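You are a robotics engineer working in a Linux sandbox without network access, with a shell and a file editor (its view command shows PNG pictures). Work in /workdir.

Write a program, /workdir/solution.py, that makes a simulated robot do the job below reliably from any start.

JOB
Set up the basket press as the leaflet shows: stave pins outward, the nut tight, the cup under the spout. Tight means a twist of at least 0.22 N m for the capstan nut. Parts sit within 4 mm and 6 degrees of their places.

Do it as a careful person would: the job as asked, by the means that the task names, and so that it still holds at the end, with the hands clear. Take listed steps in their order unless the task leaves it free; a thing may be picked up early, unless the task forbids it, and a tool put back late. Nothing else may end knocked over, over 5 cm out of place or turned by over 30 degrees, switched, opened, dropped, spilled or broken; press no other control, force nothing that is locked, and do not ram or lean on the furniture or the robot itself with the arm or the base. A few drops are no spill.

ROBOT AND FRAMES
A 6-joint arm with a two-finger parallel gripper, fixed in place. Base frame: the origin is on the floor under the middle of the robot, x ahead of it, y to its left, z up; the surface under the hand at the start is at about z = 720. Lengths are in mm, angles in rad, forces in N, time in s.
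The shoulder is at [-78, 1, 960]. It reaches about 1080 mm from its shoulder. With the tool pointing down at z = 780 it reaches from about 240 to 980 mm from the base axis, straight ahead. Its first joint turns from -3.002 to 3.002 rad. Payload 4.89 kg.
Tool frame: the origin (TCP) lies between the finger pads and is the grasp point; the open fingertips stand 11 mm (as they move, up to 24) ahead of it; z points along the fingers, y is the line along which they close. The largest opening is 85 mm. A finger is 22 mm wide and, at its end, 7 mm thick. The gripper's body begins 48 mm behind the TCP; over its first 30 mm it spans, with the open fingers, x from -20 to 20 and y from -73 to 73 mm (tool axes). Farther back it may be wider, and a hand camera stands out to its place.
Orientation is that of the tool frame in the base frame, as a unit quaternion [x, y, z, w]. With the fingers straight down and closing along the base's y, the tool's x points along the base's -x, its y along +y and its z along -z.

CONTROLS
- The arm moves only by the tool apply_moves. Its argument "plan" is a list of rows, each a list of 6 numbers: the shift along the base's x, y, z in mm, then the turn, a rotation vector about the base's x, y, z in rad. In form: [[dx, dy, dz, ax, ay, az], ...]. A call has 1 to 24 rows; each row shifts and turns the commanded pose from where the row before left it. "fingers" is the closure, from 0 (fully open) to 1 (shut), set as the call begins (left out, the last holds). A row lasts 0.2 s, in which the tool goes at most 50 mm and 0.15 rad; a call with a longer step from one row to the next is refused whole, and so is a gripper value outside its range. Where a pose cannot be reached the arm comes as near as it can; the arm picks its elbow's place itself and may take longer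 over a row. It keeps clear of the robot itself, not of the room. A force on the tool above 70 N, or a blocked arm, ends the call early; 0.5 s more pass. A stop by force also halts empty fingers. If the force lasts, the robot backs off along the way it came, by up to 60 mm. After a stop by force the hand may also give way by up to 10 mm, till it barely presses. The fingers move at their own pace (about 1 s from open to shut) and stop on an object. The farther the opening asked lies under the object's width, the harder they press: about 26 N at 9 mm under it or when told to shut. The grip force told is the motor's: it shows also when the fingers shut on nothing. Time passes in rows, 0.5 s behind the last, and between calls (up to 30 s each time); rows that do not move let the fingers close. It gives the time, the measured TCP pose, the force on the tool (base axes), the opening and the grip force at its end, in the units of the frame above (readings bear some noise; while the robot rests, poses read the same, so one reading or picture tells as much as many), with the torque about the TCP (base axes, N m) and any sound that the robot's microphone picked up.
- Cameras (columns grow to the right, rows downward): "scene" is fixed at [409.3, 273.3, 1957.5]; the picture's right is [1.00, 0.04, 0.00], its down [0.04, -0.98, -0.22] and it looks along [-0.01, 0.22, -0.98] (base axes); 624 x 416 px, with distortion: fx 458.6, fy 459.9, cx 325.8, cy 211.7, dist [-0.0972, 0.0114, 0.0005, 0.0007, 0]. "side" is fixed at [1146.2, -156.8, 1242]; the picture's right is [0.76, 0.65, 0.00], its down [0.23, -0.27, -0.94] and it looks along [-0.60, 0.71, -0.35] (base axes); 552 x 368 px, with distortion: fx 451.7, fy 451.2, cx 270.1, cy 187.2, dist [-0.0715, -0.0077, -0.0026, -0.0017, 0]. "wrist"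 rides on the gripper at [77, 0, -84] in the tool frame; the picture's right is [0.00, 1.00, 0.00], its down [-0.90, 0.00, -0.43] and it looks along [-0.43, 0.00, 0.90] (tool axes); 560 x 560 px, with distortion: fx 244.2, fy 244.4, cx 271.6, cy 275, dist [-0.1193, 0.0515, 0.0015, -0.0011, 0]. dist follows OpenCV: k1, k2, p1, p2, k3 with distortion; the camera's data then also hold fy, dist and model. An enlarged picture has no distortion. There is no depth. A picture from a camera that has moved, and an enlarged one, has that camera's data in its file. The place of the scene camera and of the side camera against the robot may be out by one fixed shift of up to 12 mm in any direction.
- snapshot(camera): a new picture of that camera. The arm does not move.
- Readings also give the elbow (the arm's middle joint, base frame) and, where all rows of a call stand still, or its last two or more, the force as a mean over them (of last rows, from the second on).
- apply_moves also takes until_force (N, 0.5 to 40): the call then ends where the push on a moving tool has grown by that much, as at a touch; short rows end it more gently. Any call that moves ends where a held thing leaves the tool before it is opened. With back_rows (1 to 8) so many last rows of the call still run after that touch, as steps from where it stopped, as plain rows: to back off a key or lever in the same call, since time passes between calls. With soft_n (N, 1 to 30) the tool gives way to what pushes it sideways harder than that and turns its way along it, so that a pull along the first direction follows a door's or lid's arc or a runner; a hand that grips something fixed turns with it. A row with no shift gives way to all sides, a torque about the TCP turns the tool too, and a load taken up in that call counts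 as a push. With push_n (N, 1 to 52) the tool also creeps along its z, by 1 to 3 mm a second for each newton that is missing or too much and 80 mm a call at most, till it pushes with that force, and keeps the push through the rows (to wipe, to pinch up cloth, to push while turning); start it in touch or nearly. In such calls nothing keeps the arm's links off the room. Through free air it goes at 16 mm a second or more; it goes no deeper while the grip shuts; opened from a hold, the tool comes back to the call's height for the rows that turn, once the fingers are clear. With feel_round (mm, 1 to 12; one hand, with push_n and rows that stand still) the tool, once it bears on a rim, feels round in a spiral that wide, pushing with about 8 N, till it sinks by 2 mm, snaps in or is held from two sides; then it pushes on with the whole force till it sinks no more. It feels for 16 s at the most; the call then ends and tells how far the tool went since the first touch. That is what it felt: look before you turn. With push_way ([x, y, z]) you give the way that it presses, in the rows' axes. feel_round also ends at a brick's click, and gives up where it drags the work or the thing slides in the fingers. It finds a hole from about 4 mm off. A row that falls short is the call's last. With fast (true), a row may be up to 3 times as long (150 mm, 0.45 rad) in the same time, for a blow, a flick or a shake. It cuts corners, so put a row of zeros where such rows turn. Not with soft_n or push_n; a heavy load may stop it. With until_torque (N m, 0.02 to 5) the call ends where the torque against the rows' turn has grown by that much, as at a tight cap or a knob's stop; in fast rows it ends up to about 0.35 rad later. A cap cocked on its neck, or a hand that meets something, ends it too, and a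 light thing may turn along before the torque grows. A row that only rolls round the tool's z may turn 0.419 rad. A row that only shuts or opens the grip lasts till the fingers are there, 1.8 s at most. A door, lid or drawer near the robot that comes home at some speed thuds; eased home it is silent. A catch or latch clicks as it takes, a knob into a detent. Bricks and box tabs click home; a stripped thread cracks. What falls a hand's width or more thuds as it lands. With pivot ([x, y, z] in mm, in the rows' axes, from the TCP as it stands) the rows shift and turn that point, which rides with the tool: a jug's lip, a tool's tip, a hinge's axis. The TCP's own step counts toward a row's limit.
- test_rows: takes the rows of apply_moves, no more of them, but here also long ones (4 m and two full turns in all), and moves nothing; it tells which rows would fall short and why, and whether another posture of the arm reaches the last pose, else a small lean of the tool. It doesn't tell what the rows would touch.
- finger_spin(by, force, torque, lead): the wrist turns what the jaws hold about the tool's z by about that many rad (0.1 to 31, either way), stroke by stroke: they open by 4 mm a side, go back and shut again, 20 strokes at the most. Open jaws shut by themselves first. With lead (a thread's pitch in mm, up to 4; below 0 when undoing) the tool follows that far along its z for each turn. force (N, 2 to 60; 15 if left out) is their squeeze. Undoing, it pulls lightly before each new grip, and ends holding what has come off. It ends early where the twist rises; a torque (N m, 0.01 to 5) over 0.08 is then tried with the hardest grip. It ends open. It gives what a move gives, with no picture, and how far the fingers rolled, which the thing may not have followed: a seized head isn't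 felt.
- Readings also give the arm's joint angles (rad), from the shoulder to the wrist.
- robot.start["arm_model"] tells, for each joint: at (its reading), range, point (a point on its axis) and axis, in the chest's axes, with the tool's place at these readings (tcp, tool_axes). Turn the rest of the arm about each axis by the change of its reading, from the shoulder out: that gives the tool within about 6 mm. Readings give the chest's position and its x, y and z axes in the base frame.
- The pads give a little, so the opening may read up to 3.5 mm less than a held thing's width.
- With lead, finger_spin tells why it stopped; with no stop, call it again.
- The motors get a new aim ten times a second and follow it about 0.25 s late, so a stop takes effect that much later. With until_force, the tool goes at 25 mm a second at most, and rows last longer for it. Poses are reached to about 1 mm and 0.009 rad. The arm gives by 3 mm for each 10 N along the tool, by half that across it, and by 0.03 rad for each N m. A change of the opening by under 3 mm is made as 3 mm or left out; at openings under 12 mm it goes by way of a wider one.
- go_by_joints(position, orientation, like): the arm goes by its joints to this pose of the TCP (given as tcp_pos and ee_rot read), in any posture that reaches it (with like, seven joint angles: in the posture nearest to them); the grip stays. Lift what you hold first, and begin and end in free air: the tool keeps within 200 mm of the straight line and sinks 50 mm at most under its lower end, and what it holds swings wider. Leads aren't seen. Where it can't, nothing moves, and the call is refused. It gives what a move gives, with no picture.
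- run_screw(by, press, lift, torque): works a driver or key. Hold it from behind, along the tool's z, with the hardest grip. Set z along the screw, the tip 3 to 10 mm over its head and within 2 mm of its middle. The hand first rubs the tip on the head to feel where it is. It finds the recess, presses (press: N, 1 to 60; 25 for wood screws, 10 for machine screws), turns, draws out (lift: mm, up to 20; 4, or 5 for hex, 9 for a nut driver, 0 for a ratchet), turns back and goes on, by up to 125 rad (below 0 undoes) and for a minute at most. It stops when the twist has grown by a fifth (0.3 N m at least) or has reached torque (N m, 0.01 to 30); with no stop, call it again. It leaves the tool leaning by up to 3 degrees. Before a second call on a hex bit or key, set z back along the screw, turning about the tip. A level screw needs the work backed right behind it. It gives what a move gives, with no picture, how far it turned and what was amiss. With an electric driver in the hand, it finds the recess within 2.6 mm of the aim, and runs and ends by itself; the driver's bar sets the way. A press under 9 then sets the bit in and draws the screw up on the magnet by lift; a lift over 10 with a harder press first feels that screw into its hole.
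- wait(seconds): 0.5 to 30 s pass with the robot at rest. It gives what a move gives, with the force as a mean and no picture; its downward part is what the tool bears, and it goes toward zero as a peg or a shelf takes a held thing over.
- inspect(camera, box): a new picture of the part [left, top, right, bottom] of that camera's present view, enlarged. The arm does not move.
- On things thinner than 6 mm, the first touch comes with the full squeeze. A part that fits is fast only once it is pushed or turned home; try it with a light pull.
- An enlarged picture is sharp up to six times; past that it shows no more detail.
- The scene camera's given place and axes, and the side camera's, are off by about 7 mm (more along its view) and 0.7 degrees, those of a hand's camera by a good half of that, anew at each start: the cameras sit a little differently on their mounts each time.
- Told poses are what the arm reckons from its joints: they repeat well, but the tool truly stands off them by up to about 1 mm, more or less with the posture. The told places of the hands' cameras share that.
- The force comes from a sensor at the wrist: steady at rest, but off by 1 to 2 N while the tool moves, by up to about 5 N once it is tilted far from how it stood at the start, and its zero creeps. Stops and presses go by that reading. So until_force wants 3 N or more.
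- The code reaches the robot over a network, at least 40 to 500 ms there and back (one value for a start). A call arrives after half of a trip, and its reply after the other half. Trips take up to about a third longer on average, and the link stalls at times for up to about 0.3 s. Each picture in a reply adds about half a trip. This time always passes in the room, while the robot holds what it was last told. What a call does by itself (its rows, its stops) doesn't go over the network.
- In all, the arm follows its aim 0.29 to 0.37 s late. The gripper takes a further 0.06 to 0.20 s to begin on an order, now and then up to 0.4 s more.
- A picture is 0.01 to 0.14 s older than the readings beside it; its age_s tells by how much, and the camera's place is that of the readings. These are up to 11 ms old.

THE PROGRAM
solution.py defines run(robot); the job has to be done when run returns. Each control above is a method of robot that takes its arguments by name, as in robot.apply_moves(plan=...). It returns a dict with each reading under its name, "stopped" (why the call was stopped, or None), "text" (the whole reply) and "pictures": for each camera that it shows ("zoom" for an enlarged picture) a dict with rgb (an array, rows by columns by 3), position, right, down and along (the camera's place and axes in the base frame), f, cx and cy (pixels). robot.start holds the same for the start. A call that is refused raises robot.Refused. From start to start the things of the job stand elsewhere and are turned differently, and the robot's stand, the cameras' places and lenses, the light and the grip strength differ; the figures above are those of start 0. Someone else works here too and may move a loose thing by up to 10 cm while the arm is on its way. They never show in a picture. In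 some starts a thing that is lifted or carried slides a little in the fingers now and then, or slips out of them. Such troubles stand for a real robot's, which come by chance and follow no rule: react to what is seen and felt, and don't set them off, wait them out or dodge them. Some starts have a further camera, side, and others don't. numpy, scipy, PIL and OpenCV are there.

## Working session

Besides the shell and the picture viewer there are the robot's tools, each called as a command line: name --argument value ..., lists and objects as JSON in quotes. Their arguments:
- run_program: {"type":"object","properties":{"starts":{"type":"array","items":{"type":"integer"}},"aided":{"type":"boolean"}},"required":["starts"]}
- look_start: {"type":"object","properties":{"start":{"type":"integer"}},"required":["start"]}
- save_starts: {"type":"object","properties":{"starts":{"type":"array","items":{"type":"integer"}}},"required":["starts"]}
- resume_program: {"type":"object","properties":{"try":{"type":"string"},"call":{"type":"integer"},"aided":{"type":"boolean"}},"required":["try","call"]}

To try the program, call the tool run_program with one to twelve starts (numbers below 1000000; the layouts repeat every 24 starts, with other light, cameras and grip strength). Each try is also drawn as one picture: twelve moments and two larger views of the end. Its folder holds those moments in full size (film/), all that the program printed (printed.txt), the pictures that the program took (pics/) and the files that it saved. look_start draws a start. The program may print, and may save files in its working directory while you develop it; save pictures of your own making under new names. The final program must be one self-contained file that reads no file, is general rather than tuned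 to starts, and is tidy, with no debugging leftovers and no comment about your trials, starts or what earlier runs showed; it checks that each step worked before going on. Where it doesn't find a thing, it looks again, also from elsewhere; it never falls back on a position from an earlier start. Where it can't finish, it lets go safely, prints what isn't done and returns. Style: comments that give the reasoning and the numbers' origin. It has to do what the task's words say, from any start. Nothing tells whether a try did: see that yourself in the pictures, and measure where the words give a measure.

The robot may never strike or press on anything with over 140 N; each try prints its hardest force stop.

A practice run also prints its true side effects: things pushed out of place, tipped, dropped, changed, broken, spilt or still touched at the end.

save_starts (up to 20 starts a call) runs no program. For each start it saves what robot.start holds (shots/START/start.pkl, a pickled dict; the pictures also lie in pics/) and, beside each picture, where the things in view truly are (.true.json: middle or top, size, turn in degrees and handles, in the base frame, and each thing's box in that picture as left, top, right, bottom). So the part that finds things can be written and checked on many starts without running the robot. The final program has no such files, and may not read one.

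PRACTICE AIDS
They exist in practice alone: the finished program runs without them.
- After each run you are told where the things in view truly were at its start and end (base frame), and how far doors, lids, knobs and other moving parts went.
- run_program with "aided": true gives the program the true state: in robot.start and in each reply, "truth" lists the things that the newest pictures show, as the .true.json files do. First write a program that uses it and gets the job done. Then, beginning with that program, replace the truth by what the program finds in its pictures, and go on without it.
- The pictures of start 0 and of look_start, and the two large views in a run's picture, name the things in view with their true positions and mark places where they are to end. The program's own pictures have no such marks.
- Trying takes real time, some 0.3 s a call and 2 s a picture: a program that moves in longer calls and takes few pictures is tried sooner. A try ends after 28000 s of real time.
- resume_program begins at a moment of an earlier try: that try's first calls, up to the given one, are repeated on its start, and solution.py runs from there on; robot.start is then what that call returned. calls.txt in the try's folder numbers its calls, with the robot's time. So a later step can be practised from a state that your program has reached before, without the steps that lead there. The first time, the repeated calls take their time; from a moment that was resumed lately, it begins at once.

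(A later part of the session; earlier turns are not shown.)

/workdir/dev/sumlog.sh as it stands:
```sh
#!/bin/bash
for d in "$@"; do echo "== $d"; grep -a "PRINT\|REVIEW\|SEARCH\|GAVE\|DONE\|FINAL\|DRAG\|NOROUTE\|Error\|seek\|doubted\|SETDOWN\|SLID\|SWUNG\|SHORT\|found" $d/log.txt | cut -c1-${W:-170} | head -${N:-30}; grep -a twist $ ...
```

run_program --starts '[18,19,20,21,22,23,35,36]'

```text
start 18: the program ran to its end; ended at 1312 s after 787 calls; force stops 0; side effects: none; picture: runs/030_start18/film.png
truly, at the start (base frame, mm): press stave middle [345.0, 574.0, 769.0], turned -94.0 degrees; press stave middle [245.0, 488.0, 769.0], turned 139.0 degrees; press stave middle [715.0, 435.0, 769.0], turned -168.0 degrees; press stave middle [388.0, 367.0, 769.0], turned -123.0 degrees; press stave middle [487.0, 308.0, 769.0], turned -75.0 degrees; press stave middle [569.0, 612.0, 769.0], turned 12.0 degrees; press stave middle [683.0, 505.0, 769.0], turned 100.0 degrees; press stave middle [566.0, 395.0, 769.0], turned -49.0 degrees; press stave middle [362.0, 421.0, 769.0], turned -131.0 degrees; press stave middle [521.0, 175.0, 769.0], turned -125.0 degrees; steel hoop middle [1045.0, -19.0, 729.0], turned -123.0 degrees; pulp bag middle [288.0, 395.0, 745.0], turned 146.0 degrees; half plate middle [752.0, -70.0, 734.0], turned -104.0 degrees; pressing block middle [554.0, 135.0, 735.0], turned -58.0 degrees; pulp bag middle [424.0, 262.0, 745.0], turned -27.0 degrees; half plate middle [912.0, 189.0, 734.0], turned 98.0 degrees
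truly, at the end (base frame, mm): press stave middle [632.0, 332.0, 841.0], turned 27.0 degrees; press stave middle [615.0, 219.0, 841.0], turned 135.0 degrees; press stave middle [595.0, 257.0, 841.0], turned 98.0 degrees; press stave middle [696.0, 205.0, 841.0], turned -153.0 degrees; press stave middle [727.0, 237.0, 841.0], turned -117.0 degrees; press stave middle [602.0, 301.0, 841.0], turned 63.0 degrees; press stave middle [714.0, 319.0, 841.0], turned -45.0 degrees; press stave middle [734.0, 279.0, 841.0], turned -81.0 degrees; press stave middle [653.0, 199.0, 841.0], turned 171.0 degrees; press stave middle [676.0, 338.0, 841.0], turned -8.0 degrees; steel hoop middle [666.0, 270.0, 873.0], turned 136.0 degrees; pulp bag middle [689.0, 291.0, 835.0], turned -44.0 degrees; half plate middle [642.0, 245.0, 874.0], turned 135.0 degrees; pressing block middle [679.0, 253.0, 903.0], turned -44.0 degrees; pulp bag middle [642.0, 246.0, 835.0], turned 135.0 degrees; half plate middle [688.0, 292.0, 874.0], turned -44.0 degrees

start 19: the program ran to its end; ended at 1519 s after 760 calls; force stops 0; side effects: none; picture: runs/030_start19/film.png
truly, at the start (base frame, mm): press stave middle [112.0, 757.0, 769.0], turned 164.0 degrees; press stave middle [110.0, 358.0, 769.0], turned -173.0 degrees; press stave middle [-63.0, 481.0, 769.0], turned -83.0 degrees; press stave middle [291.0, 594.0, 769.0], turned -130.0 degrees; press stave middle [-14.0, 542.0, 769.0], turned 14.0 degrees; press stave middle [169.0, 470.0, 769.0], turned -24.0 degrees; press stave middle [271.0, 651.0, 769.0], turned -40.0 degrees; press stave middle [29.0, 755.0, 769.0], turned 36.0 degrees; press stave middle [384.0, 711.0, 769.0], turned 47.0 degrees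; press stave middle [309.0, 726.0, 769.0], turned 93.0 degrees; steel hoop middle [731.0, 645.0, 729.0], turned -7.0 degrees; pulp bag middle [66.0, 420.0, 745.0], turned -9.0 degrees; half plate middle [682.0, 392.0, 734.0], turned -146.0 degrees; pressing block middle [267.0, 459.0, 735.0], turned -114.0 degrees; pulp bag middle [215.0, 382.0, 745.0], turned 5.0 degrees; half plate middle [806.0, 415.0, 734.0], turned -102.0 degrees
truly, at the end (base frame, mm): press stave middle [497.0, 538.0, 841.0], turned -108.0 degrees; press stave middle [497.0, 582.0, 841.0], turned -72.0 degrees; press stave middle [472.0, 502.0, 841.0], turned -144.0 degrees; press stave middle [472.0, 616.0, 841.0], turned -36.0 degrees; press stave middle [430.0, 630.0, 841.0], turned 0.0 degrees; press stave middle [363.0, 582.0, 841.0], turned 72.0 degrees; press stave middle [430.0, 490.0, 841.0], turned 180.0 degrees; press stave middle [389.0, 503.0, 841.0], turned 144.0 degrees; press stave middle [364.0, 538.0, 841.0], turned 108.0 degrees; press stave middle [389.0, 616.0, 841.0], turned 36.0 degrees; steel hoop middle [431.0, 559.0, 873.0], turned -179.0 degrees; pulp bag middle [431.0, 527.0, 835.0], turned 179.0 degrees; half plate middle [432.0, 593.0, 874.0], turned 0.0 degrees; pressing block middle [409.0, 561.0, 903.0], turned 0.0 degrees; pulp bag middle [429.0, 592.0, 835.0], turned 1.0 degrees; half plate middle [431.0, 526.0, 874.0], turned 180.0 degrees

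start 20: the program ran to its end; ended at 1626 s after 862 calls; force stops 0; side effects: none; picture: runs/030_start20/film.png
truly, at the start (base frame, mm): press stave middle [673.0, 329.0, 769.0], turned 60.0 degrees; press stave middle [770.0, 640.0, 769.0], turned 37.0 degrees; press stave middle [414.0, 338.0, 769.0], turned 44.0 degrees; press stave middle [476.0, 263.0, 769.0], turned -162.0 degrees; press stave middle [592.0, 192.0, 769.0], turned 127.0 degrees; press stave middle [444.0, 551.0, 769.0], turned -123.0 degrees; press stave middle [573.0, 759.0, 769.0], turned -81.0 degrees; press stave middle [776.0, 440.0, 769.0], turned 83.0 degrees; press stave middle [515.0, 571.0, 769.0], turned 39.0 degrees; press stave middle [564.0, 482.0, 769.0], turned -77.0 degrees; steel hoop middle [1082.0, 3.0, 729.0], turned 132.0 degrees; pulp bag middle [334.0, 430.0, 745.0], turned -69.0 degrees; half plate middle [860.0, -26.0, 734.0], turned 72.0 degrees; pressing block middle [521.0, 188.0, 735.0], turned 52.0 degrees; pulp bag middle [526.0, 336.0, 745.0], turned 151.0 degrees; half plate middle [1010.0, -133.0, 734.0], turned 158.0 degrees
truly, at the end (base frame, mm): press stave middle [840.0, 245.0, 841.0], turned -81.0 degrees; press stave middle [721.0, 184.0, 841.0], turned 135.0 degrees; press stave middle [782.0, 303.0, 841.0], turned -9.0 degrees; press stave middle [833.0, 201.0, 841.0], turned -117.0 degrees; press stave middle [701.0, 222.0, 841.0], turned 99.0 degrees; press stave middle [803.0, 170.0, 841.0], turned -153.0 degrees; press stave middle [760.0, 163.0, 841.0], turned 171.0 degrees; press stave middle [708.0, 266.0, 841.0], turned 63.0 degrees; press stave middle [821.0, 283.0, 841.0], turned -45.0 degrees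; press stave middle [739.0, 296.0, 841.0], turned 27.0 degrees; steel hoop middle [772.0, 232.0, 873.0], turned -45.0 degrees; pulp bag middle [795.0, 256.0, 835.0], turned -45.0 degrees; half plate middle [748.0, 209.0, 874.0], turned 136.0 degrees; pressing block middle [785.0, 217.0, 903.0], turned 135.0 degrees; pulp bag middle [748.0, 210.0, 835.0], turned 134.0 degrees; half plate middle [795.0, 256.0, 874.0], turned -45.0 degrees

start 21: the program ran to its end; ended at 1427 s after 822 calls; force stops 0; side effects: none; picture: runs/030_start21/film.png
truly, at the start (base frame, mm): press stave middle [142.0, 746.0, 769.0], turned -158.0 degrees; press stave middle [316.0, 775.0, 769.0], turned -171.0 degrees; press stave middle [-44.0, 429.0, 769.0], turned 119.0 degrees; press stave middle [176.0, 466.0, 769.0], turned 6.0 degrees; press stave middle [227.0, 736.0, 769.0], turned -73.0 degrees; press stave middle [73.0, 776.0, 769.0], turned 176.0 degrees; press stave middle [-174.0, 852.0, 769.0], turned 132.0 degrees; press stave middle [390.0, 769.0, 769.0], turned -90.0 degrees; press stave middle [-4.0, 768.0, 769.0], turned 26.0 degrees; press stave middle [192.0, 411.0, 769.0], turned 41.0 degrees; steel hoop middle [727.0, 765.0, 729.0], turned 9.0 degrees; pulp bag middle [-118.0, 561.0, 745.0], turned -97.0 degrees; half plate middle [517.0, 462.0, 734.0], turned -170.0 degrees; pressing block middle [580.0, 588.0, 735.0], turned 165.0 degrees; pulp bag middle [52.0, 475.0, 745.0], turned -168.0 degrees; half plate middle [689.0, 461.0, 734.0], turned -24.0 degrees
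truly, at the end (base frame, mm): press stave middle [397.0, 631.0, 841.0], turned -72.0 degrees; press stave middle [289.0, 667.0, 841.0], turned 36.0 degrees; press stave middle [397.0, 588.0, 841.0], turned -107.0 degrees; press stave middle [330.0, 681.0, 841.0], turned 0.0 degrees; press stave middle [263.0, 589.0, 841.0], turned 108.0 degrees; press stave middle [330.0, 540.0, 841.0], turned 180.0 degrees; press stave middle [288.0, 553.0, 841.0], turned 144.0 degrees; press stave middle [372.0, 553.0, 841.0], turned -144.0 degrees; press stave middle [264.0, 632.0, 841.0], turned 72.0 degrees; press stave middle [372.0, 666.0, 841.0], turned -36.0 degrees; steel hoop middle [331.0, 610.0, 873.0], turned 180.0 degrees; pulp bag middle [330.0, 578.0, 835.0], turned 180.0 degrees; half plate middle [330.0, 577.0, 874.0], turned -180.0 degrees; pressing block middle [351.0, 609.0, 903.0], turned -179.0 degrees; pulp bag middle [331.0, 644.0, 835.0], turned -1.0 degrees; half plate middle [330.0, 643.0, 874.0], turned 1.0 degrees

start 22: the program ran to its end; ended at 2260 s after 1146 calls; force stops 0; side effects: none; picture: runs/030_start22/film.png
truly, at the start (base frame, mm): press stave middle [671.0, 440.0, 769.0], turned 136.0 degrees; press stave middle [701.0, 204.0, 769.0], turned 102.0 degrees; press stave middle [896.0, 293.0, 769.0], turned 94.0 degrees; press stave middle [526.0, 441.0, 769.0], turned -166.0 degrees; press stave middle [687.0, 331.0, 769.0], turned 32.0 degrees; press stave middle [841.0, 264.0, 769.0], turned -49.0 degrees; press stave middle [758.0, 61.0, 769.0], turned -65.0 degrees; press stave middle [812.0, -60.0, 769.0], turned 180.0 degrees; press stave middle [806.0, -154.0, 769.0], turned 41.0 degrees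; press stave middle [835.0, 38.0, 769.0], turned -157.0 degrees; steel hoop middle [683.0, -537.0, 729.0], turned 88.0 degrees; pulp bag middle [499.0, 335.0, 745.0], turned -53.0 degrees; half plate middle [518.0, -303.0, 734.0], turned -85.0 degrees; pressing block middle [493.0, -144.0, 735.0], turned -31.0 degrees; pulp bag middle [506.0, 171.0, 745.0], turned -132.0 degrees; half plate middle [495.0, -488.0, 734.0], turned -66.0 degrees
truly, at the end (base frame, mm): press stave middle [717.0, -38.0, 841.0], turned -54.0 degrees; press stave middle [731.0, -80.0, 841.0], turned -90.0 degrees; press stave middle [638.0, -13.0, 841.0], turned 18.0 degrees; press stave middle [638.0, -147.0, 841.0], turned 162.0 degrees; press stave middle [603.0, -39.0, 841.0], turned 54.0 degrees; press stave middle [682.0, -147.0, 841.0], turned -161.0 degrees; press stave middle [603.0, -122.0, 841.0], turned 127.0 degrees; press stave middle [718.0, -121.0, 841.0], turned -126.0 degrees; press stave middle [682.0, -12.0, 841.0], turned -18.0 degrees; press stave middle [590.0, -80.0, 841.0], turned 90.0 degrees; steel hoop middle [661.0, -80.0, 873.0], turned 90.0 degrees; pulp bag middle [694.0, -79.0, 835.0], turned -88.0 degrees; half plate middle [627.0, -80.0, 874.0], turned 90.0 degrees; pressing block middle [660.0, -57.0, 903.0], turned -90.0 degrees; pulp bag middle [628.0, -80.0, 835.0], turned 90.0 degrees; half plate middle [693.0, -78.0, 874.0], turned -90.0 degrees

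start 23: the program ran to its end; ended at 1361 s after 747 calls; force stops 0; side effects: none; picture: runs/030_start23/film.png
truly, at the start (base frame, mm): press stave middle [448.0, 456.0, 769.0], turned -155.0 degrees; press stave middle [716.0, 349.0, 769.0], turned 50.0 degrees; press stave middle [390.0, 506.0, 769.0], turned 130.0 degrees; press stave middle [466.0, 112.0, 769.0], turned -18.0 degrees; press stave middle [297.0, 396.0, 769.0], turned 153.0 degrees; press stave middle [215.0, 416.0, 769.0], turned -110.0 degrees; press stave middle [275.0, 465.0, 769.0], turned -177.0 degrees; press stave middle [572.0, 511.0, 769.0], turned 148.0 degrees; press stave middle [431.0, 238.0, 769.0], turned 151.0 degrees; press stave middle [576.0, 360.0, 769.0], turned 81.0 degrees; steel hoop middle [983.0, -64.0, 729.0], turned 148.0 degrees; pulp bag middle [224.0, 548.0, 745.0], turned 20.0 degrees; half plate middle [708.0, -31.0, 734.0], turned 62.0 degrees; pressing block middle [405.0, 165.0, 735.0], turned -131.0 degrees; pulp bag middle [371.0, 329.0, 745.0], turned 112.0 degrees; half plate middle [866.0, -249.0, 734.0], turned 79.0 degrees
truly, at the end (base frame, mm): press stave middle [699.0, 244.0, 841.0], turned -81.0 degrees; press stave middle [640.0, 303.0, 841.0], turned -9.0 degrees; press stave middle [679.0, 283.0, 841.0], turned -45.0 degrees; press stave middle [597.0, 296.0, 841.0], turned 27.0 degrees; press stave middle [560.0, 222.0, 841.0], turned 99.0 degrees; press stave middle [579.0, 183.0, 841.0], turned 135.0 degrees; press stave middle [661.0, 170.0, 841.0], turned -153.0 degrees; press stave middle [692.0, 202.0, 841.0], turned -117.0 degrees; press stave middle [566.0, 265.0, 841.0], turned 63.0 degrees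; press stave middle [618.0, 164.0, 841.0], turned 171.0 degrees; steel hoop middle [629.0, 234.0, 873.0], turned 135.0 degrees; pulp bag middle [653.0, 255.0, 835.0], turned -45.0 degrees; half plate middle [605.0, 211.0, 874.0], turned 135.0 degrees; pressing block middle [645.0, 218.0, 903.0], turned 135.0 degrees; pulp bag middle [607.0, 210.0, 835.0], turned 135.0 degrees; half plate middle [653.0, 257.0, 874.0], turned -45.0 degrees

start 35: the program ran to its end; ended at 1643 s after 847 calls; force stops 0; side effects: none; picture: runs/030_start35/film.png
truly, at the start (base frame, mm): press stave middle [348.0, 628.0, 769.0], turned -46.0 degrees; press stave middle [736.0, 358.0, 769.0], turned 166.0 degrees; press stave middle [381.0, 491.0, 769.0], turned -163.0 degrees; press stave middle [666.0, 397.0, 769.0], turned -48.0 degrees; press stave middle [603.0, 347.0, 769.0], turned 3.0 degrees; press stave middle [556.0, 290.0, 769.0], turned 55.0 degrees; press stave middle [225.0, 383.0, 769.0], turned -172.0 degrees; press stave middle [520.0, 86.0, 769.0], turned -13.0 degrees; press stave middle [596.0, 591.0, 769.0], turned -47.0 degrees; press stave middle [528.0, 652.0, 769.0], turned -39.0 degrees; steel hoop middle [1023.0, -143.0, 729.0], turned 135.0 degrees; pulp bag middle [307.0, 359.0, 745.0], turned -145.0 degrees; half plate middle [739.0, -78.0, 734.0], turned -50.0 degrees; pressing block middle [446.0, 168.0, 735.0], turned 78.0 degrees; pulp bag middle [481.0, 250.0, 745.0], turned 135.0 degrees; half plate middle [841.0, -192.0, 734.0], turned 83.0 degrees
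truly, at the end (base frame, mm): press stave middle [602.0, 230.0, 841.0], turned 63.0 degrees; press stave middle [615.0, 148.0, 841.0], turned 135.0 degrees; press stave middle [697.0, 135.0, 841.0], turned -153.0 degrees; press stave middle [675.0, 268.0, 841.0], turned -9.0 degrees; press stave middle [735.0, 209.0, 841.0], turned -81.0 degrees; press stave middle [714.0, 248.0, 841.0], turned -45.0 degrees; press stave middle [728.0, 166.0, 841.0], turned -117.0 degrees; press stave middle [654.0, 128.0, 841.0], turned 171.0 degrees; press stave middle [633.0, 260.0, 841.0], turned 27.0 degrees; press stave middle [595.0, 187.0, 841.0], turned 100.0 degrees; steel hoop middle [665.0, 199.0, 873.0], turned 135.0 degrees; pulp bag middle [641.0, 175.0, 835.0], turned 135.0 degrees; half plate middle [642.0, 176.0, 874.0], turned 135.0 degrees; pressing block middle [679.0, 182.0, 903.0], turned 135.0 degrees; pulp bag middle [687.0, 222.0, 835.0], turned -45.0 degrees; half plate middle [689.0, 221.0, 874.0], turned -45.0 degrees

start 36: the program ran to its end; ended at 2072 s after 1019 calls; force stops 0; side effects: none; picture: runs/030_start36/film.png
truly, at the start (base frame, mm): press stave middle [470.0, 77.0, 769.0], turned -165.0 degrees; press stave middle [392.0, 446.0, 769.0], turned -94.0 degrees; press stave middle [677.0, 427.0, 769.0], turned -126.0 degrees; press stave middle [357.0, 280.0, 769.0], turned -1.0 degrees; press stave middle [437.0, 626.0, 769.0], turned 120.0 degrees; press stave middle [496.0, 428.0, 769.0], turned -44.0 degrees; press stave middle [468.0, 529.0, 769.0], turned -150.0 degrees; press stave middle [333.0, 527.0, 769.0], turned 77.0 degrees; press stave middle [753.0, 328.0, 769.0], turned 159.0 degrees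; press stave middle [400.0, 581.0, 769.0], turned -32.0 degrees; steel hoop middle [1075.0, -103.0, 729.0], turned -139.0 degrees; pulp bag middle [304.0, 388.0, 745.0], turned -124.0 degrees; half plate middle [960.0, 92.0, 734.0], turned -67.0 degrees; pressing block middle [440.0, 254.0, 735.0], turned 168.0 degrees; pulp bag middle [529.0, 202.0, 745.0], turned -143.0 degrees; half plate middle [873.0, -252.0, 734.0], turned 52.0 degrees
truly, at the end (base frame, mm): press stave middle [711.0, 232.0, 841.0], turned -9.0 degrees; press stave middle [668.0, 226.0, 841.0], turned 27.0 degrees; press stave middle [650.0, 113.0, 841.0], turned 135.0 degrees; press stave middle [689.0, 93.0, 841.0], turned 171.0 degrees; press stave middle [630.0, 152.0, 841.0], turned 99.0 degrees; press stave middle [732.0, 99.0, 841.0], turned -153.0 degrees; press stave middle [770.0, 174.0, 841.0], turned -81.0 degrees; press stave middle [750.0, 212.0, 841.0], turned -45.0 degrees; press stave middle [763.0, 131.0, 841.0], turned -117.0 degrees; press stave middle [637.0, 195.0, 841.0], turned 63.0 degrees; steel hoop middle [699.0, 163.0, 873.0], turned -45.0 degrees; pulp bag middle [677.0, 140.0, 835.0], turned 137.0 degrees; half plate middle [724.0, 185.0, 874.0], turned -45.0 degrees; pressing block middle [715.0, 146.0, 903.0], turned -45.0 degrees; pulp bag middle [725.0, 186.0, 835.0], turned -46.0 degrees; half plate middle [677.0, 139.0, 874.0], turned 134.0 degrees
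```

```bash
cd /workdir/runs; N=40 W=200 ../dev/sumlog.sh 030_start*; grep -a -c leant 030_start*/log.txt; cat 030_start18/printed.txt | tail -5
```

```text
== 030_start18
[ 122] found {} 23
[ 179]    load SLID [-0.4   1.83 -0.11  0.21 -0.   -0.72] sup 0.55 v002
[ 340]    load SLID [ 0.59 -0.93  1.08 -0.45 -0.11  0.09] sup 0.81 v018
[ 541]    load SLID [ 1.38  0.22 -0.97 -0.01 -0.54 -0.62] sup 0.81 v038
[ 652]   SETDOWN [455. -25.   0.] tilt 0 call 350
[ 658]    load SLID [-0.53 -1.65  1.06 -0.12 -0.24 -0.13] sup 0.87 v050
[1516] FINAL True [('hoop', [-0.5, 1.4, 0.1, 0.3, -0.1, 0.5]), ('block', [-0.4, 0.4, 0.1, -1.2, -0.0, 0.1]), ('block', [-1.1, 1.2, 0.2, 1.1, -0.2, 0.7]), ('cup', [1.3, -0.4, 0.8, -0.1, -0.4, -0.4])]
[1516] DONE
[1440]    twist 0.255 gap 31.6 [1452]    twist 0.367 gap 32.0 
== 030_start19
[ 144] found {} 23
[ 240]    load SLID [ 0.58  1.39 -0.29  0.52  0.01  1.05] sup 0.39 v006
[1577]    load SLID [ 0.33  1.22  0.01  0.37 -0.1  -0.03] sup 0.51 v078
[1621] FINAL True [('hoop', [1.2, -1.1, 0.3, -0.1, -0.1, 0.8]), ('block', [-0.0, 0.2, 0.4, 1.1, -0.2, 0.2]), ('block', [-0.8, 1.0, 1.0, 0.3, 0.3, 0.2]), ('cup', [1.6, -0.9, 0.6, -0.2, -0.5, 0.3])]
[1621] DONE
[1532]    twist 0.287 gap 29.5 [1548]    twist 0.360 gap 29.5 
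== 030_start20
[ 126] found {} 23
[ 180]    load SLID [-0.42  1.72 -0.14  0.26 -0.   -0.77] sup 0.62 v002
[ 405]    load SLID [-0.    1.24  0.01  0.29  0.    0.05] sup 0.71 v019
[ 637]    load SLID [ 0.01 -1.4   0.01 -0.58 -0.    0.3 ] sup 0.65 v038
[ 669]    NOROUTE
[ 681]    load SLID [ 0.07  0.06 -3.01 -0.13  0.21 -0.14] sup 0.80 v042
[ 758]   SETDOWN [-550.  200.    0.] tilt 0 call 386
[ 782]    SWUNG? [ 7.73  1.74 -8.55  1.31 -5.01  0.01] 0.21 0.27 v050
[ 981] PRINT Trying again: the block has left the fingers.
[ 981] REVIEW [-150.15   24.48  130.45] call 477
[1013]    seek block [-150.88    0.91   15.1 ] tilt 0 score 0.71 v066
[1104]   SETDOWN [-190. -145.    0.] tilt 0 call 522
[1151]    load SLID [ 0.29  0.18 -2.73 -0.03  2.67  0.11] sup 0.72 v076
[1230] PRINT Trying again: the nut has left the fingers.
[1230] REVIEW [-158.15  139.56   58.5 ] call 584
[1261]    seek nut [-211.95  175.59   13.5 ] tilt 0 score 0.65 v083
[1786] FINAL True [('hoop', [2.2, -0.3, -0.2, -0.4, -0.1, -0.1]), ('block', [-0.6, 0.4, -0.7, -0.6, 0.0, 0.0]), ('cup', [0.8, -1.0, 0.3, -0.4, -0.5, -1.1]), ('block', [-1.4, -0.0, -0.5, 0.4, 0.2, 0.2]
[1786] DONE
[1711]    twist 0.280 gap 29.6 [1724]    twist 0.348 gap 29.6 
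== 030_start21
[ 133] found {} 23
[ 661] PRINT Trying again: the stave has slid too far in the fingers.
[ 663]   SETDOWN [-475. -100.    0.] tilt 0 call 342
[ 677]    load SLID [-0.01  1.2   0.01  0.54  0.   -0.07] sup 0.77 v048
[1671] FINAL True [('hoop', [-0.9, -0.5, -0.1, 0.2, -0.1, -0.3]), ('block', [-0.3, 1.7, -0.4, 0.6, 0.0, 0.6]), ('block', [-2.2, -0.3, -0.2, 0.1, 0.1, 0.1]), ('cup', [-0.7, -1.0, 0.1, -0.4, -0.5, -0.9]
[1671] DONE
[1582]    twist 0.185 gap 31.6 [1604]    twist 0.318 gap 31.9 
== 030_start22
[ 139] found {} 23
[ 185]    load SLID [-0.4   1.36  0.12 -0.22  0.   -0.71] sup 0.57 v002
[ 230] PRINT Trying again: the bag has left the fingers.
[ 230] REVIEW [-205.64  -87.91   69.59] call 86
[ 256]    seek bag [-250.85 -101.83   23.4 ] tilt 0 score 0.75 v006
[ 340]    load SLID [-1.13  0.05  1.12 -0.03  0.22 -0.51] sup 0.76 v013
[ 380]    load SLID [ 1.73  0.18  0.56 -0.15 -0.06  0.09] sup 0.78 v016
[ 513]    SWUNG? [ 5.18 -0.18  2.54 -0.05 -1.29  0.03] 0.16 0.20 v028
[ 517] PRINT Trying again: the stave has left the fingers.
[ 517] REVIEW [-40.98 -57.36 146.39] call 236
[ 540]    doubted [('stave', [-139.0, 95.0, 49.0], np.float64(-0.02))]
[ 545]    seek stave [-152.48   18.53    9.85] tilt 84 score 0.80 v030
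[ 551]    seek stave [-133.54  117.64   10.13] tilt 84 score 0.64 v031
[ 577]   SETDOWN [-295. -145.    0.] tilt 0 call 259
[ 594] REVIEW [-295. -145.   49.] call 266
[ 624]    seek stave [-293.69 -143.75   49.  ] tilt 0 score 0.88 v033
[ 642]   SETDOWN [-375.6 -102.8    5.3] tilt 84 call 288
[ 656] REVIEW [-400.   -145.     10.28] call 295
[ 682]    seek stave [-400.03 -144.61   10.26] tilt 84 score 0.88 v035
[ 699]   SETDOWN [-400. -145.    0.] tilt 0 call 316
[ 715] REVIEW [-400. -145.   49.] call 323
[ 745]    seek stave [-398.74 -144.85   49.  ] tilt 0 score 0.88 v037
[ 807]    load SLID [-0.23 -0.64 -3.03 -0.07 -0.65 -0.58] sup 0.82 v043
[ 940] PRINT Trying again: the stave isn't where it was.
[ 940] REVIEW [-120.7   173.74   49.  ] call 437
[ 966]    seek stave [ 61.86 295.19  30.26] tilt 66 score 0.23 v055
[ 966] SEARCH call 451
[1023] found {'stave': 9} 22
[1025]    seek stave [-682.23  -57.79  237.09] tilt 111 score -0.30 v056
[1028]    seek stave [-424.26 -265.38  282.77] tilt 121 score -0.32 v057
[1031]    seek stave [ -79.77 -283.86  241.12] tilt 23 score -0.50 v058
[1034]    seek stave [  21.89 -124.14   17.47] tilt 90 score 0.41 v059
[1038]    seek stave [  21.76 -125.65   17.37] tilt 90 score 0.45 v060
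[1042]    seek stave [ 224.62 -141.38   64.21] tilt 6 score 0.09 v061
[1046]    seek stave [665.48 -36.64 256.01] tilt 107 score 0.29 v062
[1049]    seek stave [681.68 146.06 215.96] tilt 62 score 0.11 v063
[1052]    seek stave [ 210.71 -116.39  267.24] tilt 120 score -0.36 v064
[1057]    seek stave [22.01 50.37  9.21] tilt 101 score -0.00 v065
[1061]    seek stave [-11.55  68.79  94.77] tilt 22 score -0.10 v066
[1065]    seek stave [-280.6     0.05   13.38] tilt 88 score 0.15 v067
[2367]    twist 0.290 gap 31.8 [2380]    twist 0.370 gap 31.8 
== 030_start23
[ 136] found {} 23
[ 183]    load SLID [-0.2   1.28  0.19 -0.34  0.   -0.36] sup 0.33 v002
[ 192]    load SLID [-2.69  0.33  0.36 -0.06  0.57  0.38] sup 0.61 v003
[1481] FINAL True [('hoop', [-0.6, 0.6, -0.3, 0.2, 0.0, 0.0]), ('block', [-0.1, -0.4, -0.5, -0.9, -0.4, 0.4]), ('block', [-0.4, -0.2, -0.5, -0.2, 0.0, -0.1]), ('cup', [0.1, -1.1, 0.5, -0.5, 0.1, 0.6])
[1481] DONE
[1402]    twist 0.215 gap 29.5 [1415]    twist 0.438 gap 29.5 
== 030_start35
[ 133] found {} 23
[ 180]    load SLID [-0.2   1.22  0.2  -0.37  0.   -0.36] sup 0.42 v002
[ 482]    load SLID [-0.6  -0.48 -7.67 -0.08 -0.01  0.09] sup 0.86 v026
[ 523]    load SLID [ 1.29  0.6  -7.38 -0.22  0.47 -0.02] sup 0.76 v030
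[ 658] PRINT Trying again: the stave has left the fingers.
[ 658] REVIEW [ 67.11 -90.43 146.72] call 306
[ 687]    seek stave [ 86.37 -86.47  61.31] tilt 0 score 0.73 v042
[ 747]   SETDOWN [-475. -115.    0.] tilt 0 call 351
[ 918]    load SLID [ 1.09  0.6   0.36  0.04  0.48 -0.07] sup 0.84 v059
[ 966]    load SLID [-2.19  0.03 -1.02 -0.51  3.03  0.01] sup 0.81 v063
[1075]    load SLID [-0.45  0.28 -1.66 -0.41  0.85 -0.05] sup 0.80 v071
[1752] PRINT Trying again: the cup doesn't go down into its place.
[1754]   SETDOWN [ 305. -115.    0.] tilt 0 call 798
[1757] PRINT Trying again: the cup has left the fingers.
[1757] REVIEW [133.11  -0.95 145.09] call 799
[1786]    seek cup [127.91   8.22  36.24] tilt 6 score 0.70 v086
[1843] FINAL True [('hoop', [-0.5, 0.5, 0.7, 0.1, -0.0, 0.1]), ('block', [-0.9, 1.7, 0.5, 1.3, 0.2, 0.4]), ('block', [-0.8, -0.3, 1.1, 0.3, 0.2, -0.3]), ('cup', [0.4, -0.0, 1.4, 0.4, 0.2, -9.3])]
[1843] DONE
[1691]    twist 0.135 gap 31.5 [1712]    twist 0.368 gap 31.9 
== 030_start36
[ 144] found {'stave': 9} 22
[ 144] SEARCH call 52
[ 211] found {'stave': 9} 22
[ 213]    seek stave [-448.29 -116.3    12.4 ] tilt 87 score -0.72 v001
[ 215]    seek stave [-367.16 -324.14  193.53] tilt 104 score -0.50 v002
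[ 219]    seek stave [-104.57 -221.74   49.  ] tilt 0 score 0.44 v003
[ 221]    seek stave [-104.58 -221.74   49.  ] tilt 0 score 0.44 v004
[ 224]    seek stave [ 161.3  -355.73  201.48] tilt 98 score -0.50 v005
[ 227]    seek stave [ 400.92 -298.59  264.01] tilt 100 score -0.50 v006
[ 230]    seek stave [597.63 -45.39 233.95] tilt 86 score -0.08 v007
[ 233]    seek stave [676.92  83.66 186.14] tilt 100 score -0.23 v008
[ 235]    seek stave [226.53 129.14  15.81] tilt 85 score 0.05 v009
[ 238]    seek stave [28.3   1.83 48.4 ] tilt 179 score -0.04 v010
[ 241]    seek stave [10.54 69.31 29.13] tilt 89 score 0.00 v011
[ 244]    seek stave [-292.79   -0.17   14.1 ] tilt 89 score 0.17 v012
[ 247]    seek stave [-321.25   -0.06   11.05] tilt 86 score 0.18 v013
[ 250]    seek stave [-339.18   30.3   106.67] tilt 170 score 0.09 v014
[ 253]    seek stave [-532.03  338.83  215.81] tilt 67 score -0.32 v015
[ 255]    seek stave [-333.91  100.93   22.05] tilt 88 score 0.11 v016
[ 258]    seek stave [-259.81  103.44   14.43] tilt 91 score 0.09 v017
[ 261]    seek stave [139.43 241.82  19.86] tilt 92 score 0.18 v018
[ 264]    seek stave [ 99.17 276.19  31.72] tilt 93 score -0.14 v019
[ 267]    seek stave [498.22 319.39 176.71] tilt 121 score -0.15 v020
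[ 270]    seek stave [721.69 164.63 149.68] tilt 92 score -0.17 v021
[ 270] REVIEW [-104.58 -221.74   49.  ] call 95
[ 319]    seek stave [-105.06 -221.34   49.  ] tilt 0 score 0.79 v022
[ 349]    load SLID [-0.49  1.4   0.13 -0.23 -0.   -0.88] sup 0.48 v024
[ 727] PRINT Trying again: the stave isn't seen in its place.
[ 727] REVIEW [ 43.85 -52.17 121.  ] call 317
[ 756]    seek stave [ 40.07 -54.45 120.82] tilt 0 score 0.72 v055
[ 975]   SETDOWN [-550.   20.    0.] tilt 0 call 446
[1010]    SWUNG? [-6.15  0.06 -4.38  0.08  0.82 -0.01] 0.18 0.35 v073
[1010]    load SLID [-0.45  0.43 -6.85 -0.13 -0.47 -0.25] sup 0.32 v074
[1054] PRINT Trying again: the hand met something on its way.
[1060]    load SLID [ 20.96  -0.14 -54.54   0.4  -34.24   0.12] sup 0.66 v077
[1061]   SETDOWN [-550.    20.     0.4] tilt 0 call 470
[1085]    load SLID [  6.03  -1.15 -22.21   0.09 -13.35   0.5 ] sup 0.56 v078
[1102] REVIEW [-41.42 128.32 239.3 ] call 479
[1126]    doubted [('stave', [-64.0, 21.0, 121.0], np.float64(0.3))]
[1133]    seek stave [-61.57  19.01 121.  ] tilt 3 score 0.65 v080
[2242]    twist 0.260 gap 32.0 [2256]    twist 0.438 gap 32.0 
030_start18/log.txt:0
030_start19/log.txt:0
030_start20/log.txt:0
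030_start21/log.txt:0
030_start22/log.txt:0
030_start23/log.txt:0
030_start35/log.txt:0
030_start36/log.txt:0
```

View /workdir/runs/030_start22/film.png

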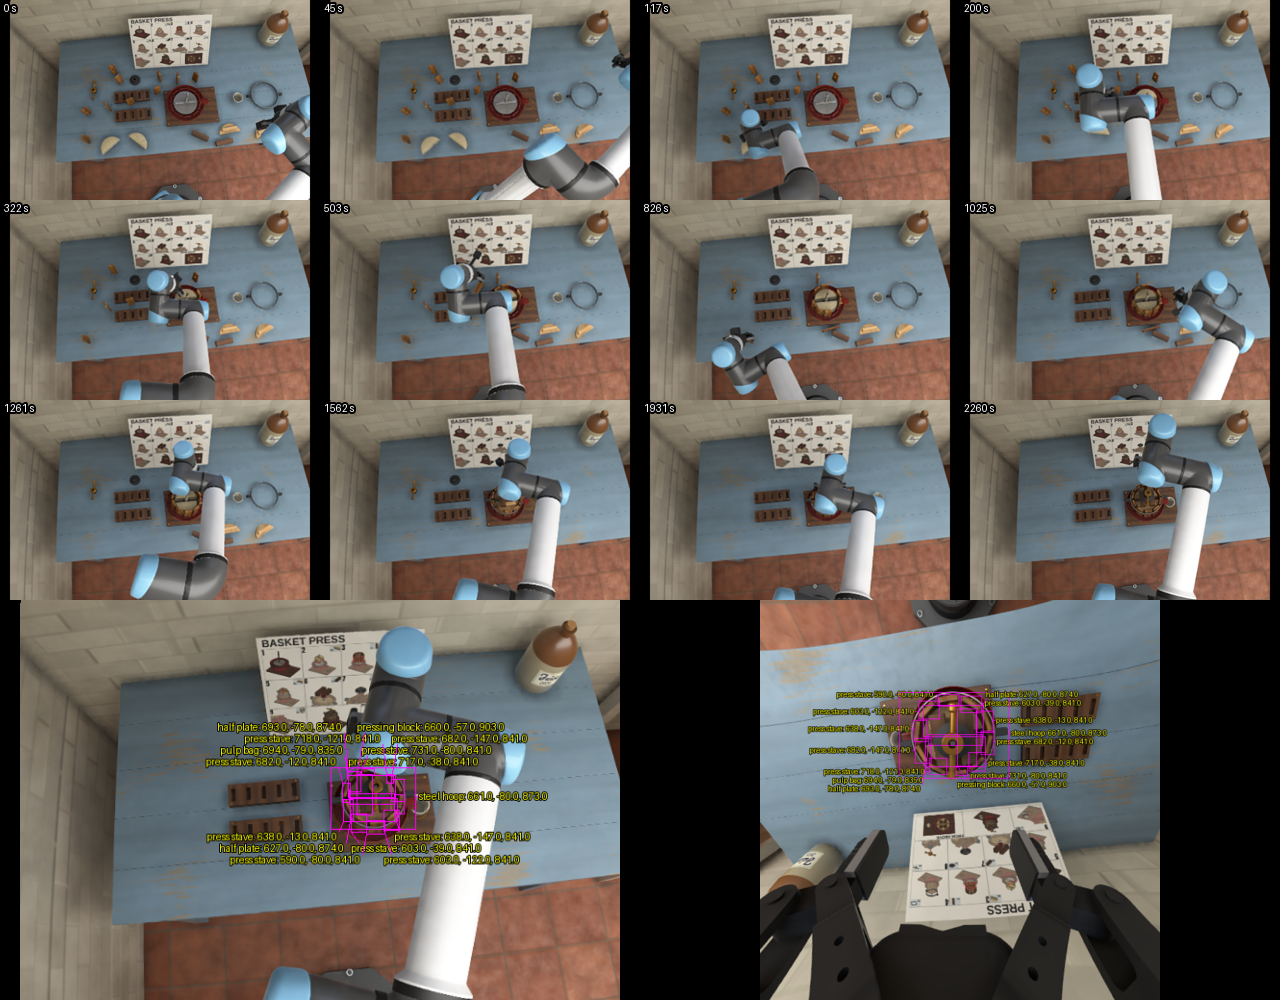

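```bash
cd /workdir/runs; N=200 W=220 ../dev/sumlog.sh 030_start22 | tail -n +41 | grep -v "seek stave.*score -\|seek stave.*score 0.[012]"; N=200 W=220 ../dev/sumlog.sh 030_start36 | tail -n +41; sed -n '/SETDOWN \[-550.   20.    0.\]/,/REVIEW/p' 030_start36/log.txt | cut -c1-260
```

```text
[1094] REVIEW [  21.76 -125.65   17.37] call 493
[1144]    seek stave [  21.81 -125.45   16.84] tilt 90 score 0.57 v077
[1173]   SETDOWN [-322.42 -120.47   16.8 ] tilt 90 call 515
[1191] REVIEW [-280.  -145.    16.8] call 522
[1221]    seek stave [-279.89 -144.14   17.76] tilt 90 score 0.67 v079
[1239]   SETDOWN [-475. -115.    0.] tilt 0 call 545
[1255] REVIEW [-475. -115.   49.] call 552
[1280]    seek stave [-473.66 -112.37   49.  ] tilt 0 score 0.85 v081
[1305]    load SLID [ 2.86 -0.89  0.62 -0.27 -1.56 -0.19] sup 0.68 v083
[1603]    SWUNG? [  4.99   0.47  -6.58   0.02 -11.99  -0.25] 0.21 0.31 v107
[1603]    load SLID [  0.31  -0.64 -14.89   0.     0.09  -0.2 ] sup 0.23 v108
[1611]    SWUNG? [ 14.92  -0.14 -10.46   0.05 -13.49   0.03] 0.05 0.21 v109
[1611]    load SLID [-2.14  0.04  2.25 -0.06  4.7  -0.15] sup 0.11 v110
[1622] PRINT Trying again: the block isn't seen in its place.
[1622] REVIEW [ 22.    0.  183.1] call 741
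[1650]    seek block [ 24.48 -58.57 185.19] tilt 1 score 0.61 v112
[1725]    load SLID [-1.26 -0.18  0.23  0.18  0.37  0.01] sup 0.54 v117
[1743] PRINT Trying again: the disc isn't seen in its place.
[1743] REVIEW [ -0.   0. 208.] call 801
[1768]    seek disc [  0.7    0.27 207.8 ] tilt 0 score 0.56 v120
[2451] FINAL True [('hoop', [-0.3, -0.4, -0.1, -0.3, 0.2, -0.2]), ('block', [0.8, 1.0, 0.1, -0.2, -0.7, 0.2]), ('cup', [0.3, 0.6, 0.7, -0.0, -0.2, -0.9]), ('block', [0.7, 1.4, -0.4, 0.6, 0.2, 0.2])]
[2451] DONE
[2367]    twist 0.290 gap 31.8 [2380]    twist 0.370 gap 31.8 
[1133]    seek stave [-61.57  19.01 121.  ] tilt 3 score 0.65 v080
[1197] PRINT Trying again: the hand met something on its way.
[1202]    load SLID [ 21.76   0.82 -59.98   0.08 -37.12  -0.12] sup 0.63 v084
[1203]   SETDOWN [-550.     20.      0.33] tilt 0 call 523
[1224]    load SLID [  5.44   0.08 -22.06  -0.04 -13.58   0.03] sup 0.50 v085
[1240] REVIEW [-24.31  95.51 237.9 ] call 532
[1274]    doubted [('stave', [-63.0, 21.0, 121.0], np.float64(0.19))]
[1281]    seek stave [-61.41  19.56 121.24] tilt 4 score 0.63 v087
[1306] PRINT Trying again: the hoop has left the fingers.
[1306] REVIEW [-234.08   74.66   82.57] call 558
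[1344]    seek hoop [-305.69   68.18   26.96] tilt 0 score 0.83 v089
[1393]    SWUNG? [ 17.48   0.57 -48.94   0.08 -33.02  -0.21] 0.09 0.47 v091
[1393]    load SLID [ 17.18   0.87 -49.07  -0.04 -33.02  -0.34] sup 0.46 v092
[1405]    load SLID [  4.53  -0.02 -18.12   0.25 -11.71  -0.12] sup 0.66 v093
[2330] GAVE UP a stave is off its place under the tight nut
[2242]    twist 0.260 gap 32.0 [2256]    twist 0.438 gap 32.0 
[ 975]   SETDOWN [-550.   20.    0.] tilt 0 call 446
[1010]    SWUNG? [-6.15  0.06 -4.38  0.08  0.82 -0.01] 0.18 0.35 v073
[1010]    load SLID [-0.45  0.43 -6.85 -0.13 -0.47 -0.25] sup 0.32 v074
[1014]    lower 18.3 F [-0.6 -0.4 -2.1]
[1019]      rows t=900 13 None {'until_force': 4} -> [-608.64  -29.75   31.5 ] F [-0.3  0.1 -2. ] T [0.01, 0.03, -0.05] gap 4.0 stopped in row 13: touch
[1019]    lower -6.7 F [-0.3  0.1 -2. ]
[1023]    fit hoop moved [-0.46 -0.54  0.    0.   -0.   -0.87] score 0.67 v075
[1023] STEP hoop call 457 t 904.9 MB 487
[1023] PICK hoop [-549.29   19.94    9.1 ] tilt 0 lean 0 pad [91.  0. 12.] w 12.4 28.4 call 457
[1027]    fit hoop moved [ 0.25  0.09  0.   -0.    0.   -0.55] score 0.73 v076
[1033]      rows t=918 3 0 {} -> [-599.54   96.19   26.7 ] F [-0.27 -0.77  1.04] T [0.04, 0.01, 0.02] gap 13.9 
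[1037]   INSERT [  0.    0.  144.2] 0 call 465
[1054]      rows t=933 14 None {'until_force': 6} -> [-41.42 128.32 239.3 ] F [-0.5  1.5 -0.1] T [-0.02, -0.07, -0.16] gap 13.9 stopped in row 6: touch
[1054] PRINT Trying again: the hand met something on its way.
[1060]    load SLID [ 20.96  -0.14 -54.54   0.4  -34.24   0.12] sup 0.66 v077
[1061]   SETDOWN [-550.    20.     0.4] tilt 0 call 470
[1085]    load SLID [  6.03  -1.15 -22.21   0.09 -13.35   0.5 ] sup 0.56 v078
[1093]    lower 17.7 F [ 0.  -1.   1.8]
[1097]      rows t=960 14 None {'until_force': 4} -> [-473.53   95.93   24.1 ] F [ 0.3 -0.8  4.2] T [0.09, -0.19, -0.19] gap 13.9 stopped in row 14: touch
[1097]    lower -1.2 F [ 0.3 -0.8  4.2]
[1102]    fit hoop moved [-0.22  1.17  0.    0.    0.   -0.97] score 0.68 v079
[1102] REVIEW [-41.42 128.32 239.3 ] call 479
```

```bash
cd /workdir/runs; sed -n '/STEP cup/,$p' 030_start35/log.txt | cut -c1-260; echo; sed -n '/\[ 6[3-7].\]/p' 030_start21/log.txt | cut -c1-220; echo; grep -a -B14 "isn't seen in its place" 030_start36/log.txt | cut -c1-220
```

```text
[1715] STEP cup call 777 t 1497.7 MB 399
[1719] PICK cup [221.19  40.55  20.9 ] tilt 0 lean 22 pad [ 0.  0. 30.] w 54.5 70.5 call 777
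[1727]    fit cup moved [-1.15  0.23  0.    0.    0.   -0.67] score 0.78 v082
[1733]      rows t=1520 3 0 {} -> [222.74  38.9   39.1 ] F [-0.86  0.61  1.54] T [-0.15, -0.15, -0.07] gap 53.2 
[1736]   INSERT [132.7   0.   12. ] 45 call 786
[1740]    load ok [ 0.1   0.1  -0.   -0.06  0.07 -0.06] sup 0.67 v083
[1747]    load ok [-0.06 -0.06 -0.   -0.11  0.11 -0.02] sup 0.52 v084
[1748]    press [ 0.24 -0.09 -0.66]
[1751]    lower 4.5 F [-0.9  0.4  0.6]
[1752] PRINT Trying again: the cup doesn't go down into its place.
[1754]    load ok [ 0.1   0.1   0.    0.25 -0.24 -0.07] sup 0.60 v085
[1754]   SETDOWN [ 305. -115.    0.] tilt 0 call 798
[1757]      rows t=1538 22 None {} -> [136.3   -1.19 163.3 ] F [-0.9  0.3  1.3] T [-0.05, -0.18, -0.03] gap 0.0 stopped in row 6: the held thing left the tool; the commanded pose is now the measured one
[1757] PRINT Trying again: the cup has left the fingers.
[1757] REVIEW [133.11  -0.95 145.09] call 799
[1786]    seek cup [127.91   8.22  36.24] tilt 6 score 0.70 v086
[1786] STEP cup call 815 t 1574.9 MB 399
[1790] PICK cup [127.91   8.22  36.24] tilt 6 lean 28 pad [ 0.  0. 30.] w 54.5 70.5 call 815
[1803]      rows t=1597 3 0 {} -> [132.42   4.96  53.5 ] F [-1.3   0.36  1.55] T [-0.11, -0.18, -0.09] gap 54.3 
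[1805]   INSERT [132.7   0.   12. ] -90 call 822
[1808]    load ok [-0.17 -0.05 -0.    0.07 -0.28  0.01] sup 0.59 v087
[1809]    press [-0.18 -0.35 -0.71]
[1812]    lower 4.4 F [-1.1  0.2  0.4]
[1813]      rows t=1605 5 None {'until_force': 4} -> [136.3    0.22  51.9 ] F [-1.1  0.4  1.4] T [-0.08, -0.23, 0.01] gap 54.3 stopped in row 4: touch
[1813]    lower 2.0 F [-1.1  0.4  1.4]
[1818]    fit cup moved [ 0.59 -0.67  0.    0.   -0.   -9.9 ] score 0.71 v088
[1818] STEP final call 832 t 1610.2 MB 399
[1843] FINAL True [('hoop', [-0.5, 0.5, 0.7, 0.1, -0.0, 0.1]), ('block', [-0.9, 1.7, 0.5, 1.3, 0.2, 0.4]), ('block', [-0.8, -0.3, 1.1, 0.3, 0.2, -0.3]), ('cup', [0.4, -0.0, 1.4, 0.4, 0.2, -9.3])]
[1843] DONE

[ 631]      rows t=536 13 None {'until_force': 4} -> [ 33.77  57.63 188.8 ] F [0.7 0.2 0.9] T [0.02, 0.1, -0.01] gap 9.9 stopped in row 5: touch
[ 631]    lower 17.8 F [0.7 0.2 0.9]
[ 634]    lower 20.5 F [ 0.8 -0.1 -0.1]
[ 637]      rows t=542 13 None {'until_force': 4} -> [ 34.67  56.43 170.9 ] F [ 0.8 -0.4  1.1] T [0.15, 0.12, 0.03] gap 9.9 stopped in row 13: touch
[ 637]    lower -0.1 F [ 0.8 -0.4  1.1]
[ 642]    fit stave moved [ 0.55 -0.02  0.    0.    0.    0.19] score 0.64 v044
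[ 642] STEP stave call 330 t 547.0 MB 399
[ 643] PICK stave [ 56.26 158.77  49.  ] tilt 0 lean 7 pad [-0.39  0.   87.97] w 10 26 call 330
[ 646]    fit stave moved [-1.35 -0.3  -0.   -0.    0.   -0.33] score 0.82 v045
[ 652]      rows t=561 3 0 {} -> [ 56.4  162.25 102.5 ] F [ 0.6  -0.02  1.05] T [0.04, 0.08, -0.01] gap 9.9 
[ 654]   INSERT [ 39.44 -54.29  72.  ] -144 call 338
[ 661]    load ok [-0.   -1.13  0.01 -0.69  0.   -0.27] sup 0.56 v046
[ 661] PRINT Trying again: the stave has slid too far in the fingers.
[ 663]    load ok [-0.    0.04  0.   -0.    0.   -0.22] sup 0.50 v047
[ 663]   SETDOWN [-475. -100.    0.] tilt 0 call 342
[ 677]    load SLID [-0.01  1.2   0.01  0.54  0.   -0.07] sup 0.77 v048
[ 678]    lower 18.1 F [ 0.1 -0.8 -0.3]

[ 698]    press [-0.37 -0.51  0.3 ]
[ 701]    lower 21.2 F [-1.1  0.5 -0.4]
[ 703]      rows t=605 14 None {'until_force': 4} -> [ 34.91 -58.7  187.8 ] F [-1.8  0.5 -0.6] T [-0.09, -0.12, -0.02] gap 9.9 stopped in row 4: touch
[ 703]    lower 16.8 F [-1.8  0.5 -0.6]
[ 706]    lower 21.0 F [-0.8  0.3 -0.8]
[ 708]      rows t=611 14 None {'until_force': 4} -> [ 33.35 -59.83 188.7 ] F [-1.2  0.9  0.3] T [-0.16, -0.17, -0.05] gap 9.9 stopped in row 5: touch
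[ 708]    lower 17.7 F [-1.2  0.9  0.3]
[ 712]    lower 21.0 F [-1.   0.4 -0.6]
[ 714]      rows t=616 14 None {'until_force': 4} -> [ 35.54 -57.07 188.7 ] F [-1.   0.5  0.4] T [-0.11, -0.2, -0.02] gap 9.9 stopped in row 5: touch
[ 714]    lower 17.7 F [-1.   0.5  0.4]
[ 719]    lower 20.6 F [-0.7  0.4 -0.4]
[ 723]      rows t=623 13 None {'until_force': 4} -> [ 34.76 -58.56 170.9 ] F [-0.7  0.7 -0.2] T [-0.14, -0.12, -0.03] gap 9.9 stopped in row 13: touch
[ 723]    lower -0.1 F [-0.7  0.7 -0.2]
[ 727]    fit stave moved [-4.81  0.88 -0.   -0.   -0.   -1.8 ] score 0.61 v054
[ 727] PRINT Trying again: the stave isn't seen in its place.
```

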